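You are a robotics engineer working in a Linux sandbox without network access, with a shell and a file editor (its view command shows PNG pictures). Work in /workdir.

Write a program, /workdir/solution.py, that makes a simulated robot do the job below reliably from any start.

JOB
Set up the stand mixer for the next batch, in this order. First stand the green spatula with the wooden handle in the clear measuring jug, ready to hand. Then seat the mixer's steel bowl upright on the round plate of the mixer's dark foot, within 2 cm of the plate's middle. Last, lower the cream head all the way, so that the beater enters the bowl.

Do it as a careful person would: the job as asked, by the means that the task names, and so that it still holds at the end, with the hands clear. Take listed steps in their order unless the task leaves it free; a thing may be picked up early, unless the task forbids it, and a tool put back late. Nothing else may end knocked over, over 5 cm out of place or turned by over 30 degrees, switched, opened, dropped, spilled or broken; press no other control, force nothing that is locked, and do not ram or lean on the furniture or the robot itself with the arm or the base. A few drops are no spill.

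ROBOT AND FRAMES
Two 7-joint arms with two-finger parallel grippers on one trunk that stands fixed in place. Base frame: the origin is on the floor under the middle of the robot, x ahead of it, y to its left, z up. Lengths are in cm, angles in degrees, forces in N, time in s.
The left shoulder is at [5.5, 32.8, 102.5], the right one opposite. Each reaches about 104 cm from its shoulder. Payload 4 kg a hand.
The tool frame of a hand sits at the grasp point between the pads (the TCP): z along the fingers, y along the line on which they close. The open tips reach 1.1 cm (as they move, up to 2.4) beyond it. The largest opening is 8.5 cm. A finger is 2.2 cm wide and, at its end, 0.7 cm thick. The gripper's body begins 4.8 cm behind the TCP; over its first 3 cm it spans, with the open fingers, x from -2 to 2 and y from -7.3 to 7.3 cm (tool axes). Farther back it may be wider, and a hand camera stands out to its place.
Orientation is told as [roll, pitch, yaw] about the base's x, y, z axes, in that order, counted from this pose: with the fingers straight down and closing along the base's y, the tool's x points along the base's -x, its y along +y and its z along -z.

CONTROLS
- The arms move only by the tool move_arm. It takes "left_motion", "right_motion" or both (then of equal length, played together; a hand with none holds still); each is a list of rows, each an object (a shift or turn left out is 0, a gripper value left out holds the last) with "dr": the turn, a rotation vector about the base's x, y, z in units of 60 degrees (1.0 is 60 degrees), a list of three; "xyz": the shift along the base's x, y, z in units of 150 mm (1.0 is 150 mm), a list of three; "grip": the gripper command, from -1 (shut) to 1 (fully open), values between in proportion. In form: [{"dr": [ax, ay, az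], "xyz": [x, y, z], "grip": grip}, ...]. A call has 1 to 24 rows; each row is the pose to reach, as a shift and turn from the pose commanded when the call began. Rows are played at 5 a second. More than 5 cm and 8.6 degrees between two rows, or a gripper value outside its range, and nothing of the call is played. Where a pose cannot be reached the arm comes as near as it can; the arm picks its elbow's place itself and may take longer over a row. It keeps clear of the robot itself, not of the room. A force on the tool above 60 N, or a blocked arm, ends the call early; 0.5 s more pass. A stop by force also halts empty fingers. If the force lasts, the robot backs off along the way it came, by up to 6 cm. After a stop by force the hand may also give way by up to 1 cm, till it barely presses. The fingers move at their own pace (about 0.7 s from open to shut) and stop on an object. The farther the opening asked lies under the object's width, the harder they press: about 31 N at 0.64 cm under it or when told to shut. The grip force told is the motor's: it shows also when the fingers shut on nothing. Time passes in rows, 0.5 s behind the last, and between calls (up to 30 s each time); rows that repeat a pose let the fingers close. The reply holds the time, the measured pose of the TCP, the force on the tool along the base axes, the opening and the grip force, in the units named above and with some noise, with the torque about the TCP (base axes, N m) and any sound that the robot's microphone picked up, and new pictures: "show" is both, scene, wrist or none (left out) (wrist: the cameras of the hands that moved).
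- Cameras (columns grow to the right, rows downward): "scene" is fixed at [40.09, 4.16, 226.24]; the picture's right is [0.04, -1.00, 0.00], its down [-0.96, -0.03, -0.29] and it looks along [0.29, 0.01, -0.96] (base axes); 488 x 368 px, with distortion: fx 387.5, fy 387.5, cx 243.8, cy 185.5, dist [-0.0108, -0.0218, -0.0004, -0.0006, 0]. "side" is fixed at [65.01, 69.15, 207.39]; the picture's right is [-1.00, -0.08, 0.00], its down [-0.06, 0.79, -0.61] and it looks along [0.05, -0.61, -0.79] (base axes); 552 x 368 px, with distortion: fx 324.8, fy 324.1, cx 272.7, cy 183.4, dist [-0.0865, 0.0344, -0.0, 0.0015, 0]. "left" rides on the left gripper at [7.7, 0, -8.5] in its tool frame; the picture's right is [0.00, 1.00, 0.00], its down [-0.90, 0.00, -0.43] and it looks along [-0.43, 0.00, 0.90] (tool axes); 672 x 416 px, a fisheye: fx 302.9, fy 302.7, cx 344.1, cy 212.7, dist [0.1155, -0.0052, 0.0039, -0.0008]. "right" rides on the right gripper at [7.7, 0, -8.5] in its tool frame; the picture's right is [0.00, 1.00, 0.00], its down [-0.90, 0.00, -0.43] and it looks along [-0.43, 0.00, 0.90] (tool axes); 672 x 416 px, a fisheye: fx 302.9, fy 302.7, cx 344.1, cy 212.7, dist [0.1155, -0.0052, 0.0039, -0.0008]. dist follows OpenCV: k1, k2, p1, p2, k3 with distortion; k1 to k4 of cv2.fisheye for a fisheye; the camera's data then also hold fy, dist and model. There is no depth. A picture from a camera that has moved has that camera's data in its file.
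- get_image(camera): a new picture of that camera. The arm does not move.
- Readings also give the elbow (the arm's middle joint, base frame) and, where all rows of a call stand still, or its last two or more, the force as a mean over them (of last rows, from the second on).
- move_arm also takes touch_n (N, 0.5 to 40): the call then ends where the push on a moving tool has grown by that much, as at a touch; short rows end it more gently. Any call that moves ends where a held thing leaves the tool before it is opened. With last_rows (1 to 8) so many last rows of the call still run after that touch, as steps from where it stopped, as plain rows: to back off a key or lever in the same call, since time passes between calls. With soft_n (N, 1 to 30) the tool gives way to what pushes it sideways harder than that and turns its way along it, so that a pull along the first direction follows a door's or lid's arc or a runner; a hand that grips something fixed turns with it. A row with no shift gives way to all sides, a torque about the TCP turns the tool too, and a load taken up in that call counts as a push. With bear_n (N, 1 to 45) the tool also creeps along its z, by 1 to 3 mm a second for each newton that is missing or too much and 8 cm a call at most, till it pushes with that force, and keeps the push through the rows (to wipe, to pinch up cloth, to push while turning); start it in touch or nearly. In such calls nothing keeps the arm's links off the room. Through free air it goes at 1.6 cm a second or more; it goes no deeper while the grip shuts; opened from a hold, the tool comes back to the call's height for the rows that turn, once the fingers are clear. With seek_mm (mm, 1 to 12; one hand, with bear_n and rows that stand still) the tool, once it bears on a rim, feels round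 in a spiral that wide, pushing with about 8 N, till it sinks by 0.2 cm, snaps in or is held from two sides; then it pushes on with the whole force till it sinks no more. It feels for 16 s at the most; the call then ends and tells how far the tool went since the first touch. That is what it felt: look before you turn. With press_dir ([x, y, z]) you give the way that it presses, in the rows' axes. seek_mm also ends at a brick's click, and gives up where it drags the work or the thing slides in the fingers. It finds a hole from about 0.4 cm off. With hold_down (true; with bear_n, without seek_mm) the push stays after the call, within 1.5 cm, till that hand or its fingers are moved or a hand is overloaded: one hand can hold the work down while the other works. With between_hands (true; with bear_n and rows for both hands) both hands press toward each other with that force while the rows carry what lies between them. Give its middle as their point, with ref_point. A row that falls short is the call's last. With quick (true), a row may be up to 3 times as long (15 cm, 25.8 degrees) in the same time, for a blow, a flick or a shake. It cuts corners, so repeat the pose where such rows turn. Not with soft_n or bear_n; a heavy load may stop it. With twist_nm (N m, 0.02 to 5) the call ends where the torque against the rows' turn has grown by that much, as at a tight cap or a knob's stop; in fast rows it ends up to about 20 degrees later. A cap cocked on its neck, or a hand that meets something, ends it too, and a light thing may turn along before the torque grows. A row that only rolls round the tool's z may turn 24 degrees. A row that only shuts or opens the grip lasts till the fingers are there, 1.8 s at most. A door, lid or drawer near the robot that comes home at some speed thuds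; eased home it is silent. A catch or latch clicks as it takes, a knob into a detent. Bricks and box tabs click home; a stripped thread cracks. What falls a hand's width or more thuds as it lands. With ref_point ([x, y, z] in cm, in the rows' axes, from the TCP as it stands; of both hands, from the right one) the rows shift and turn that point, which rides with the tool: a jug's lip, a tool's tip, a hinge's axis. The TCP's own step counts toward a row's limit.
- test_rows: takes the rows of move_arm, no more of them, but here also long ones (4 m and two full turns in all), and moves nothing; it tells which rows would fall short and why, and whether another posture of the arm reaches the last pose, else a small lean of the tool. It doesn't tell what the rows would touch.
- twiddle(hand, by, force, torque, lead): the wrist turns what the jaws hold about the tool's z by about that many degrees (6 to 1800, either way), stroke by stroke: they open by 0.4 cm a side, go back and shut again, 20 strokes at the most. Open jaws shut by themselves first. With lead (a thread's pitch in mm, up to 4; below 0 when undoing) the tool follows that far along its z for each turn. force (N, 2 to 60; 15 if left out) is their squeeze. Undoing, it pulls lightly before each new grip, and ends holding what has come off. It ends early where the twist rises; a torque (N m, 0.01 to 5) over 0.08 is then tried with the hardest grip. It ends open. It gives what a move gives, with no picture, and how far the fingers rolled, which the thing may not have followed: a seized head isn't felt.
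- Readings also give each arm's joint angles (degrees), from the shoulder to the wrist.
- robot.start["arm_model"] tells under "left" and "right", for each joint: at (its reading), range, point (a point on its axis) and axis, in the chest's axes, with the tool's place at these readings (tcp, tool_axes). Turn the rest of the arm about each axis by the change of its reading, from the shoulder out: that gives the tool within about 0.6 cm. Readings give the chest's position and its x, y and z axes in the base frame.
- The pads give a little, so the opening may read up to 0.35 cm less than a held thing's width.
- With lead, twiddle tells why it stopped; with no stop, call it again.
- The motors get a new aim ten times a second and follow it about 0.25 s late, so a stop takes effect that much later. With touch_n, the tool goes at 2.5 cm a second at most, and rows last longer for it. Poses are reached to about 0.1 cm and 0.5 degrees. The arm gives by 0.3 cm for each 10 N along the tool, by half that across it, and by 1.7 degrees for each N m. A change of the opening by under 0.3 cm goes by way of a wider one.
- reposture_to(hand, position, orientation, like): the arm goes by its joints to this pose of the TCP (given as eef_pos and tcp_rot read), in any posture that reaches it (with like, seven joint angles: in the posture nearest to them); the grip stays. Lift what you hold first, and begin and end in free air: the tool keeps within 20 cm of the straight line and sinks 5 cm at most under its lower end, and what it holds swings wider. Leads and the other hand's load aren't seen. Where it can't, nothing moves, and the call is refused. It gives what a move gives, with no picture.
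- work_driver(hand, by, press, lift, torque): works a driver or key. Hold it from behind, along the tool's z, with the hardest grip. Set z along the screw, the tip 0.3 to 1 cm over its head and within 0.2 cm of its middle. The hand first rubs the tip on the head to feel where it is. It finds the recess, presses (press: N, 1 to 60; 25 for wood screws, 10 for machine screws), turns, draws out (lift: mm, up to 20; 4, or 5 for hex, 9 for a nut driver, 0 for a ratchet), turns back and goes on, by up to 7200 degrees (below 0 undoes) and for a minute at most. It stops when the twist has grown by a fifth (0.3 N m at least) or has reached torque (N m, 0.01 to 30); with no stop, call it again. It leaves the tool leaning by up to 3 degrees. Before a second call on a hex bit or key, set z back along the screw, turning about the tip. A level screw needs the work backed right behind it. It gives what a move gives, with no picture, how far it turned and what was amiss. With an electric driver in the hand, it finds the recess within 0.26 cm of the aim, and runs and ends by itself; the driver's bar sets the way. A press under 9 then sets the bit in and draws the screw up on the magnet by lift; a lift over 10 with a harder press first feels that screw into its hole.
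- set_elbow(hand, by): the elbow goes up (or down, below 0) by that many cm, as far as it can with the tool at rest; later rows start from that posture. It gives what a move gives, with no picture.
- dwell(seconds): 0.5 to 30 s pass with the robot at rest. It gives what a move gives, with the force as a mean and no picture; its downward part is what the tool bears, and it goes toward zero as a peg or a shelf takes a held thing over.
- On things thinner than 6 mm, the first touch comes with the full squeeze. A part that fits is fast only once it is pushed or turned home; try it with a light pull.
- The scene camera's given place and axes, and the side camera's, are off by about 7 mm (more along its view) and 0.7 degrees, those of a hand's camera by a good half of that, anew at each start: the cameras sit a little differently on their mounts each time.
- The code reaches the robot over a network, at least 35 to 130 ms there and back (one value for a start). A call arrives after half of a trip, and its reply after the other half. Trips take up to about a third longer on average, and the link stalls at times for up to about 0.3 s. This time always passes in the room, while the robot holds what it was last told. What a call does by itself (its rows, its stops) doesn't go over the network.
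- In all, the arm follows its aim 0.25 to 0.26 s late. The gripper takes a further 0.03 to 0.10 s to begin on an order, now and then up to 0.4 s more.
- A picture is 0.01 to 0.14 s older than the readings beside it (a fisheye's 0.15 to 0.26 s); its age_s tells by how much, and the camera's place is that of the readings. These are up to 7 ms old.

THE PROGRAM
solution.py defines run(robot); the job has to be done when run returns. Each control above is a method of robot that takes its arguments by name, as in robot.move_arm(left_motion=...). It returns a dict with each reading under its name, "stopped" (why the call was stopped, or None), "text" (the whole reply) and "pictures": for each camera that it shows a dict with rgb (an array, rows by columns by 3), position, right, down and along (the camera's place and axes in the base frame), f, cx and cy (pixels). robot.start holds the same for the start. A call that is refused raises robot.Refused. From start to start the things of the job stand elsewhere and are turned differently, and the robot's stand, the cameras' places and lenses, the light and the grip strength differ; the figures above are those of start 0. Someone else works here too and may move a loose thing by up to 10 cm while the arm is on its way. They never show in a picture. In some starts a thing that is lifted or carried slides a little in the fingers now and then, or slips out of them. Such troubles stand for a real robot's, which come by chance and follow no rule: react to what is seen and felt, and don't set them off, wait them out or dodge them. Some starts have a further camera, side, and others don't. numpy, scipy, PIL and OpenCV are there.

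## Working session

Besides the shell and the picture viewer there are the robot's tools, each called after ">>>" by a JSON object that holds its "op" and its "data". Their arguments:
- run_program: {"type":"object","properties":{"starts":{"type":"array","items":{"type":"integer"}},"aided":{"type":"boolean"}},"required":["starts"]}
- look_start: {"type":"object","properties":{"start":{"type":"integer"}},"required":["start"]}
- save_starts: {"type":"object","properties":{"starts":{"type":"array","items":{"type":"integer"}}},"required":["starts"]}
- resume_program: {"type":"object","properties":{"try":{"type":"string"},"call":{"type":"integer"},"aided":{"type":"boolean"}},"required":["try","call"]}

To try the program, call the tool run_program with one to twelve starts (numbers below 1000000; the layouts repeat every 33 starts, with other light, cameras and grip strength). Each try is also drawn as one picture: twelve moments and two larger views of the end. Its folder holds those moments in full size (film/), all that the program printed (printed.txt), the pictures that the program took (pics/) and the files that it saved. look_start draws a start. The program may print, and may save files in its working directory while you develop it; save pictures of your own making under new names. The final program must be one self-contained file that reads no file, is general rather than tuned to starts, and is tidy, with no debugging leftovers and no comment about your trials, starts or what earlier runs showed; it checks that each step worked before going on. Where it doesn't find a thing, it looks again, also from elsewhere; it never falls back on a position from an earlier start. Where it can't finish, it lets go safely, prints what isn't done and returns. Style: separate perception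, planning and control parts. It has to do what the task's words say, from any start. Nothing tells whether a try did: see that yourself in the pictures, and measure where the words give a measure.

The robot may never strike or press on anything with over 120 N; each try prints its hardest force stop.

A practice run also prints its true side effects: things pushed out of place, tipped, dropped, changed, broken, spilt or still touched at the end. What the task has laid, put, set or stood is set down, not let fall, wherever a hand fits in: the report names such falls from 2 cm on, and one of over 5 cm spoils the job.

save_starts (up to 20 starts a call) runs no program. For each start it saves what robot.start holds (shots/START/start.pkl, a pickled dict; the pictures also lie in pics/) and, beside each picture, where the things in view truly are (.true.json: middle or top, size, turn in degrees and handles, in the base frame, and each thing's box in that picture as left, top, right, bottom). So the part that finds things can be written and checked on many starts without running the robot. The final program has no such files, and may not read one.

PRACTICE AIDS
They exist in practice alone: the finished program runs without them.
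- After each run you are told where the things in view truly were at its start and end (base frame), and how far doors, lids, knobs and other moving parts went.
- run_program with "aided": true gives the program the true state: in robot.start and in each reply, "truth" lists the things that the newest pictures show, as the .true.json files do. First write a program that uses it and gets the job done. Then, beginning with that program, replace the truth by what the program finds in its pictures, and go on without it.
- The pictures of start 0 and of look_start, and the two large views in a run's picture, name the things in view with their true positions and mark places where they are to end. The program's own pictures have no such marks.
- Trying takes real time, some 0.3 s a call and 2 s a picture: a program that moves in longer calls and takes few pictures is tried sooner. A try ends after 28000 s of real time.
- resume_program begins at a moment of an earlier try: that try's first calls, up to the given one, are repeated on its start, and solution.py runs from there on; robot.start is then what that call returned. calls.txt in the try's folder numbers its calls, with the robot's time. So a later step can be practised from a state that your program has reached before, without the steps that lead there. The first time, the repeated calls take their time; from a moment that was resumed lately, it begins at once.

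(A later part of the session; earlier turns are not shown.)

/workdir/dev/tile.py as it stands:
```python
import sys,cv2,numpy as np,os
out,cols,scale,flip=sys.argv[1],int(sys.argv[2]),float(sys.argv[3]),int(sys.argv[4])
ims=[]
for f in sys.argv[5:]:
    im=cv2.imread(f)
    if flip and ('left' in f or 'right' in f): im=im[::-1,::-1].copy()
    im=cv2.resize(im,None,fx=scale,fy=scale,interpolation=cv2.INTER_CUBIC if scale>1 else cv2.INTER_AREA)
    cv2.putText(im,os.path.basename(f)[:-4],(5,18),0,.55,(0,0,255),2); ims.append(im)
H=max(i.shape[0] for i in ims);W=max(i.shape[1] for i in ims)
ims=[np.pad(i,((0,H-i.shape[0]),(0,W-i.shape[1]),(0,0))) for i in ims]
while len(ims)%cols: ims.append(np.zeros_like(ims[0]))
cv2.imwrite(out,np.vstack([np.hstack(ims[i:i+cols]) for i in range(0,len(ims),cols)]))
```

View /workdir/dev/t.png

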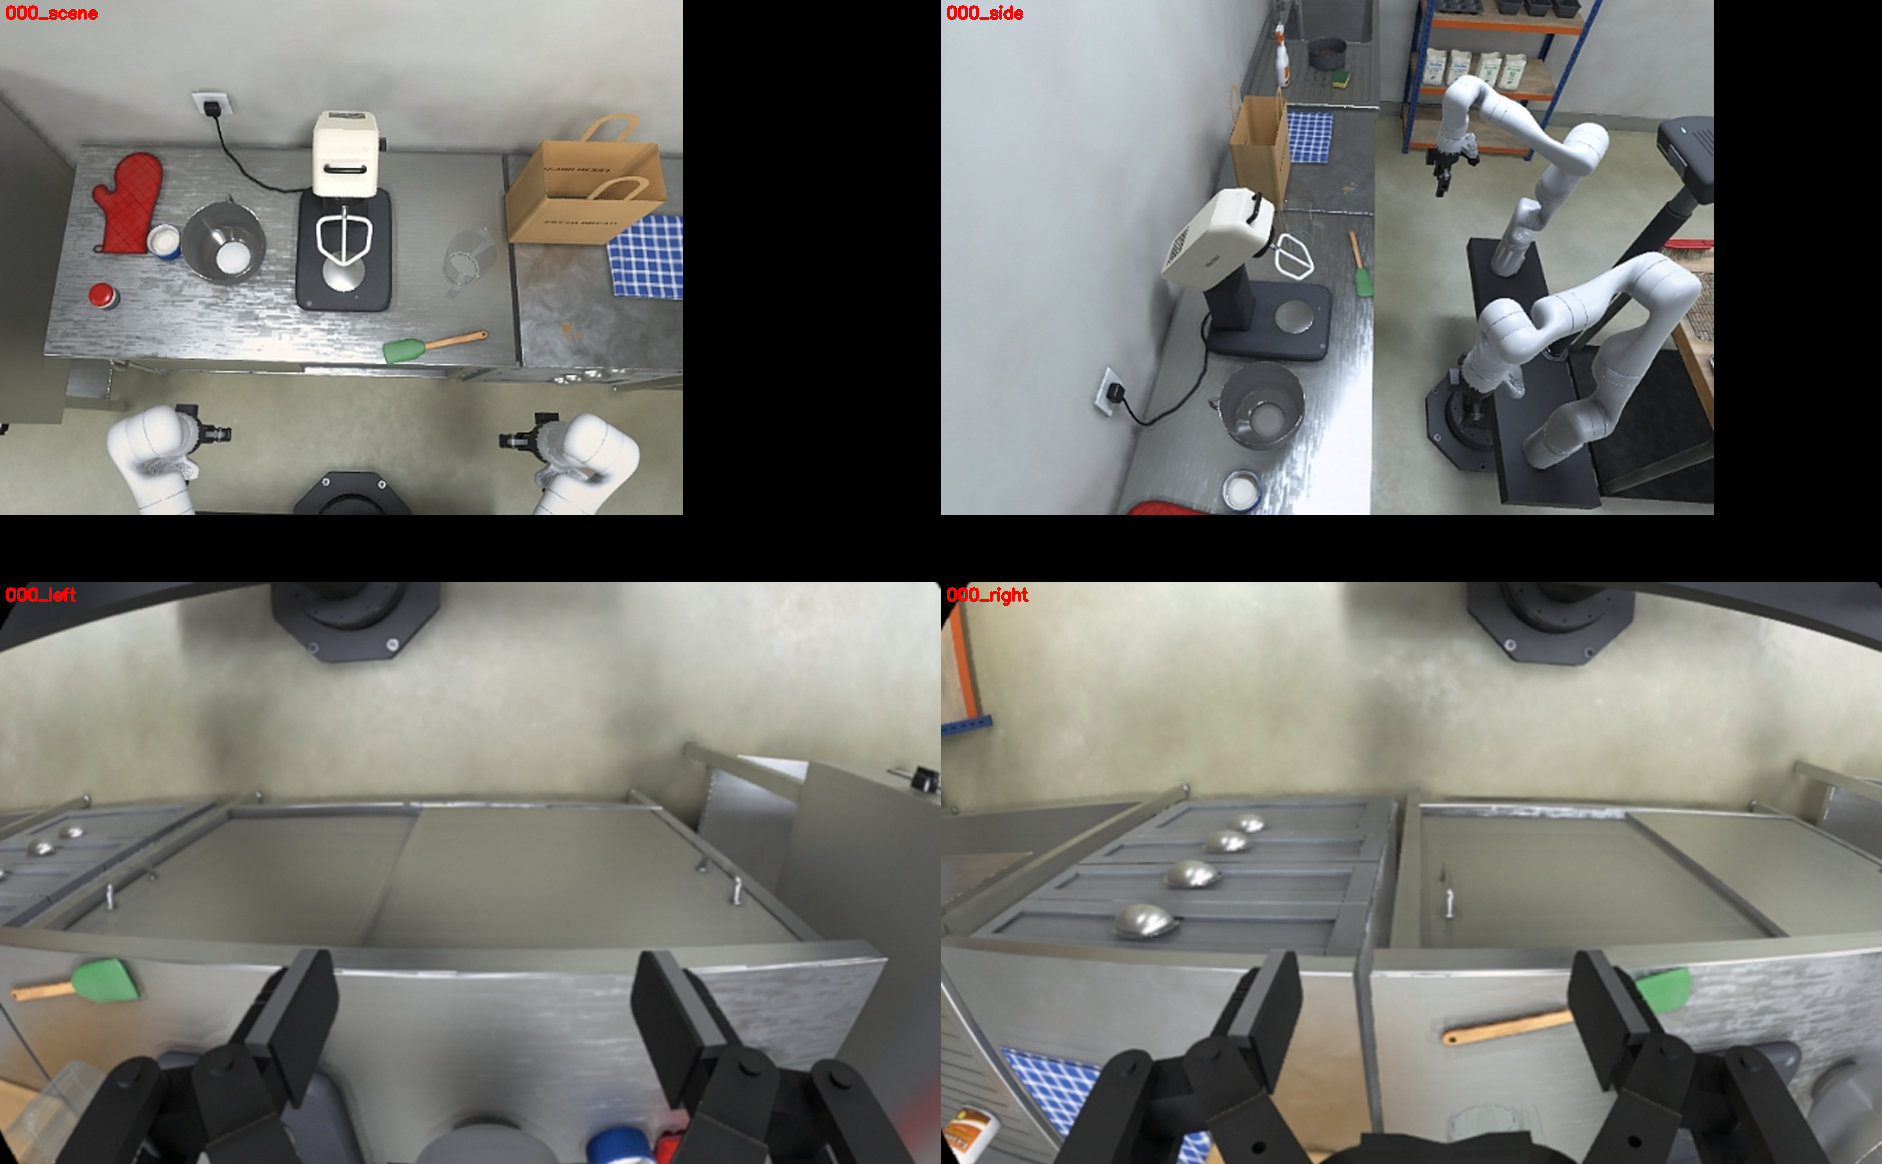

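```bash
cd /workdir && python dev/tile.py dev/t.png 3 0.95 0 runs/003_start0/pics/0{11,14,18,25,35,42,46,53,56,59,63,69}_*.png; cat runs/003_start0/pics/011_left.json; cat dev/ex3.py dev/ex4.py; cat shots/3/pics/000_scene.true.json | head -c 1500
```

```text
{"position": [49.98, 29.91, 134.83], "right": [0.0023, -1.0, -0.0034], "down": [-0.7557, 0.0004, -0.6548], "along": [0.6548, 0.0041, -0.7557], "f": 302.9, "cx": 344.1, "cy": 212.7, "fy": 302.7, "dist": [0.1155, -0.0052, 0.0039, -0.0008], "model": "fisheye", "age_s": 0.22}def run(robot):
    c=Ctl(robot); obs=OBS
    # gripper photos
    p=np.array([52,-8,125.]); Ra=frame([1,0,0],[0,0,1]); Rb=frame([1,0,0],[0,1,0])
    goq(c,'right',obs,bestq(c,'right',obs,[(p,Ra),(p,Rb)]))
    goto(c,'left',obs,*campose(np.array([42,22,125.]),(42,-8,123)))
    c.rep('right'); robot.get_image(camera='left')
    c.line('right',p,Rb); c.rep('right'); robot.get_image(camera='left')
    c.grip('right',-0.3); c.rep('right'); robot.get_image(camera='left'); robot.get_image(camera='right')
    c.grip('right',-1); c.rep('right'); robot.get_image(camera='left'); robot.get_image(camera='right')
    for g in (-.8,-.6,0,.5): c.grip('right',g); c.rep('right',g)
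    # spatula
    goto(c,'left',obs,*campose(np.array([50,15,120.]),(75,-26,108)))
    b=hd(102); ctr=np.array([59.4,-19.2,90.7]); al=np.radians(15)
    g=ctr-7*b; R=frame(-Z*np.cos(al)+b*np.sin(al),-b); g=g+[0,0,1.9]
    keys=[(g+[0,0,10],R),(g,R),(g+[0,0,10],R)]
    goq(c,'right',obs,bestq(c,'right',obs,keys)); c.grip('right',0); robot.get_image(camera='right'); weigh(c,'right','empty')
    c.line('right',g,R,touch_n=5); c.rep('right','down'); robot.get_image(camera='right')
    c.grip('right',-1); c.rep('right','shut'); robot.get_image(camera='right')
    c.line('right',g+[0,0,18],R); weigh(c,'right','held'); print(thing(robot.get_image(camera='scene'),'silicone spatula'));robot.get_image(camera='right')
    tip=R.T@(ctr+13.3*b-g); print('tip',tip)
    f=hd(5); R2=frame(f*np.cos(al)-Z*np.sin(al),Z); j=np.array([79.9,-25.9,90.4])
    keys=[(j+[0,0,18]-R2@tip,R2),(j-R2@tip,R2),(j-R2@tip-f*10,R2)]
    goq(c,'right',obs,bestq(c,'right',obs,keys)); weigh(c,'right','above'); print(thing(robot.get_image(camera='left'),'silicone spatula'));robot.get_image(camera='right')
    c.line('right',keys[1][0]+[0,0,3],R2,touch_n=3); c.rep('right','in')
    for k in range(5):
        c.line('right',pose(c.r,'right')[0]-[0,0,1],R2,step=.2,touch_n=2); c.rep('right','down')
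        if c.r['stopped']: print(c.r['text']); break
    weigh(c,'right','touch');print(thing(robot.get_image(camera='left'),'silicone spatula'));robot.get_image(camera='right')
    c.grip('right',0.5); c.r=robot.dwell(seconds=1); print(robot.get_image(camera='left')['truth']);robot.get_image(camera='right')
    c.line('right',keys[2][0],R2); print(c.r['text']);print(robot.get_image(camera='left')['truth']);robot.get_image(camera='right');robot.get_image(camera='scene')
def run(robot):
    c=Ctl(robot); obs=OBS
    goto(c,'right',obs,*campose(np.array([45,-15,120.]),(78,15,103)))
    B=np.array([83.3,34.3,90]); pl=np.array([78,5,94.4])
    def grasp(B,th,beta,depth=2.):
        rad=hd(th); t=hd(th-90); b=np.radians(beta)
        return B+rad*9.85+Z*(15-depth), frame(t*np.sin(b)-Z*np.cos(b),t)
    g,R=grasp(B,140,35,1.3); e,R2=grasp(pl,95,35,1.3)
    keys=[(g-8*R[:,2],R),(g,R),(g+7*Z,R),(e+[-3,12,2.5],R2),(e+2.5*Z,R2),(e,R2),(e-8*R2[:,2],R2)]
    goq(c,'left',obs,bestq(c,'left',obs,keys)); c.grip('left',0); weigh(c,'left','empty'); robot.get_image(camera='left')
    c.line('left',g,R,touch_n=5); c.rep('left','at'); print(thing(robot.get_image(camera='left'),'mixer bowl'))
    c.grip('left',-1); weigh(c,'left','shut'); print(thing(robot.get_image(camera='left'),'mixer bowl'))
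    c.line('left',*keys[2],step=1); weigh(c,'left','lifted'); print(thing(robot.get_image(camera='left'),'mixer bowl')); robot.get_image(camera='right')
    weigh(c,'left','lifted',5); print(thing(robot.get_image(camera='left'),'mixer bowl'))
    c.path('left',interp(keys[2],keys[3],1.5,3)+interp(keys[3],keys[4],1.5,3)); weigh(c,'left','over'); print(thing(robot.get_image(camera='left'),'mixer bowl')); robot.get_image(camera='right')
    for k in range(10):
        c.line('left',pose(c.r,'left')[0]-.5*Z,pose(c.r,'left')[1],step=.25); weigh(c,'left','down',.5)
        if c.r['left_ft_force'][2]>1: break
    print(thing(robot.get_image(camera='left'),'mixer bowl'))
    c.grip('left',0); weigh(c,'left','open');print(thing(robot.get_image(camera='left'),'mixer bowl'))
    c.line('left',*keys[-1]); robot.get_image(camera='left'); robot.get_image(camera='right')
    c.line('left',np.array([55,25,120.]),R2)
    goto(c,'right',obs,*campose(np.array([55,-30,132.]),(80,5,125)))
    piv=np.array([98.2,5,113.2])
    def hp(a,tilt):
        a=np.radians(a); f=np.array([-np.cos(a),0,np.sin(a)]); u=np.array([np.sin(a),0,np.cos(a)]); t=np.radians(tilt)
        z=np.array([np.cos(t),0,-np.sin(t)]); return piv+30.2*f+5.6*u-z*1.3, frame(z,[0,1,0])
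    arc=[hp(a,10+a*.1) for a in np.arange(50,-1,-5)]
    keys=[(arc[0][0]-8*arc[0][1][:,2],arc[0][1])]+arc
    goq(c,'left',obs[1:],bestq(c,'left',obs,keys)); c.grip('left',-.4); robot.get_image(camera='left')
    c.line('left',*arc[0],touch_n=5); weigh(c,'left','at'); robot.get_image(camera='left'); robot.get_image(camera='right')
    c.grip('left',-1); weigh(c,'left','shut');robot.get_image(camera='left')
    for k in arc[1:]+[hp(-1,10),hp(-2,10)]:
        c.line('left',*k,step=.7,touch_n=30); c.rep('left','arc'); weigh(c,'left','  still',.5); print([t['now'] for t in thing(robot.get_image(camera='right'),'stand mixer head')])
    robot.get_image(camera='left')
    c.grip('left',-.3); p,R=pose(c.r,'left'); c.line('left',p-10*R[:,2],R); c.grip('left',1); robot.get_image(camera='left');robot.get_image(camera='right')
{"time_s": 0.0, "things": [{"name": "silicone spatula", "centre": [48.7, -13.8, 90.6], "size": [26.6, 5.4, 1.3], "yaw": -65.0, "tilt": 0, "foot_top_z": [90.0, 91.3], "handles": [[46.7, -9.3, 90.7]], "box": [309, 206, 333, 291]}, {"name": "jug", "top": [76.8, -30.8, 90.4], "size": [7.2, 7.2], "yaw": 149.0}, {"name": "mixer bowl", "centre": [81.3, 30.7, 97.5], "size": [23.7, 20.0, 15.0], "yaw": 0.0, "tilt": 0, "foot_top_z": [90.0, 105.0], "handles": [[92.5, 30.7, 100.0]], "box": [89, 257, 171, 338]}, {"name": "stand mixer", "centre": [82.2, 2.9, 101.2], "size": [25.4, 35.0, 22.4], "yaw": -85.0, "tilt": 0, "foot_top_z": [90.0, 112.4], "box": [129, 179, 261, 285]}, {"name": "stand mixer head", "centre": [91.8, 3.8, 126.2], "handles": [[80.6, 2.8, 139.8]], "moves": "turns", "axis": [-0.09, 1.0, 0.0], "pivot": [95.6, 4.1, 113.2], "now": 49.9, "shut_open": [0.0, 50.0], "box": [96, 112, 204, 187]}, {"name": "measuring jug", "centre": [75.6, -30.0, 97.2], "size": [17.3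, 12.0, 14.5], "yaw": 149.0, "tilt": 0, "foot_top_z": [90.0, 104.5], "handles": [[68.7, -25.9, 98.0]], "box": [256, 116, 296, 179]}, {"name": "dial", "centre": [64.7, 61.0, 94.8], "moves": "turns", "axis": [0.0, 0.0, -1.0], "pivot": [64.7, 61.0, 93.9], "now": 0.0, "shut_open": [0.0, 355.0]}, {"name": "kitchen timer", "centre": [64.7, 61.0, 91.7], "size": [6.2, 6.2, 3.4], "yaw": -90.0, "tilt": 0, "foot_top_z": [90.0, 93.4]}]}
```

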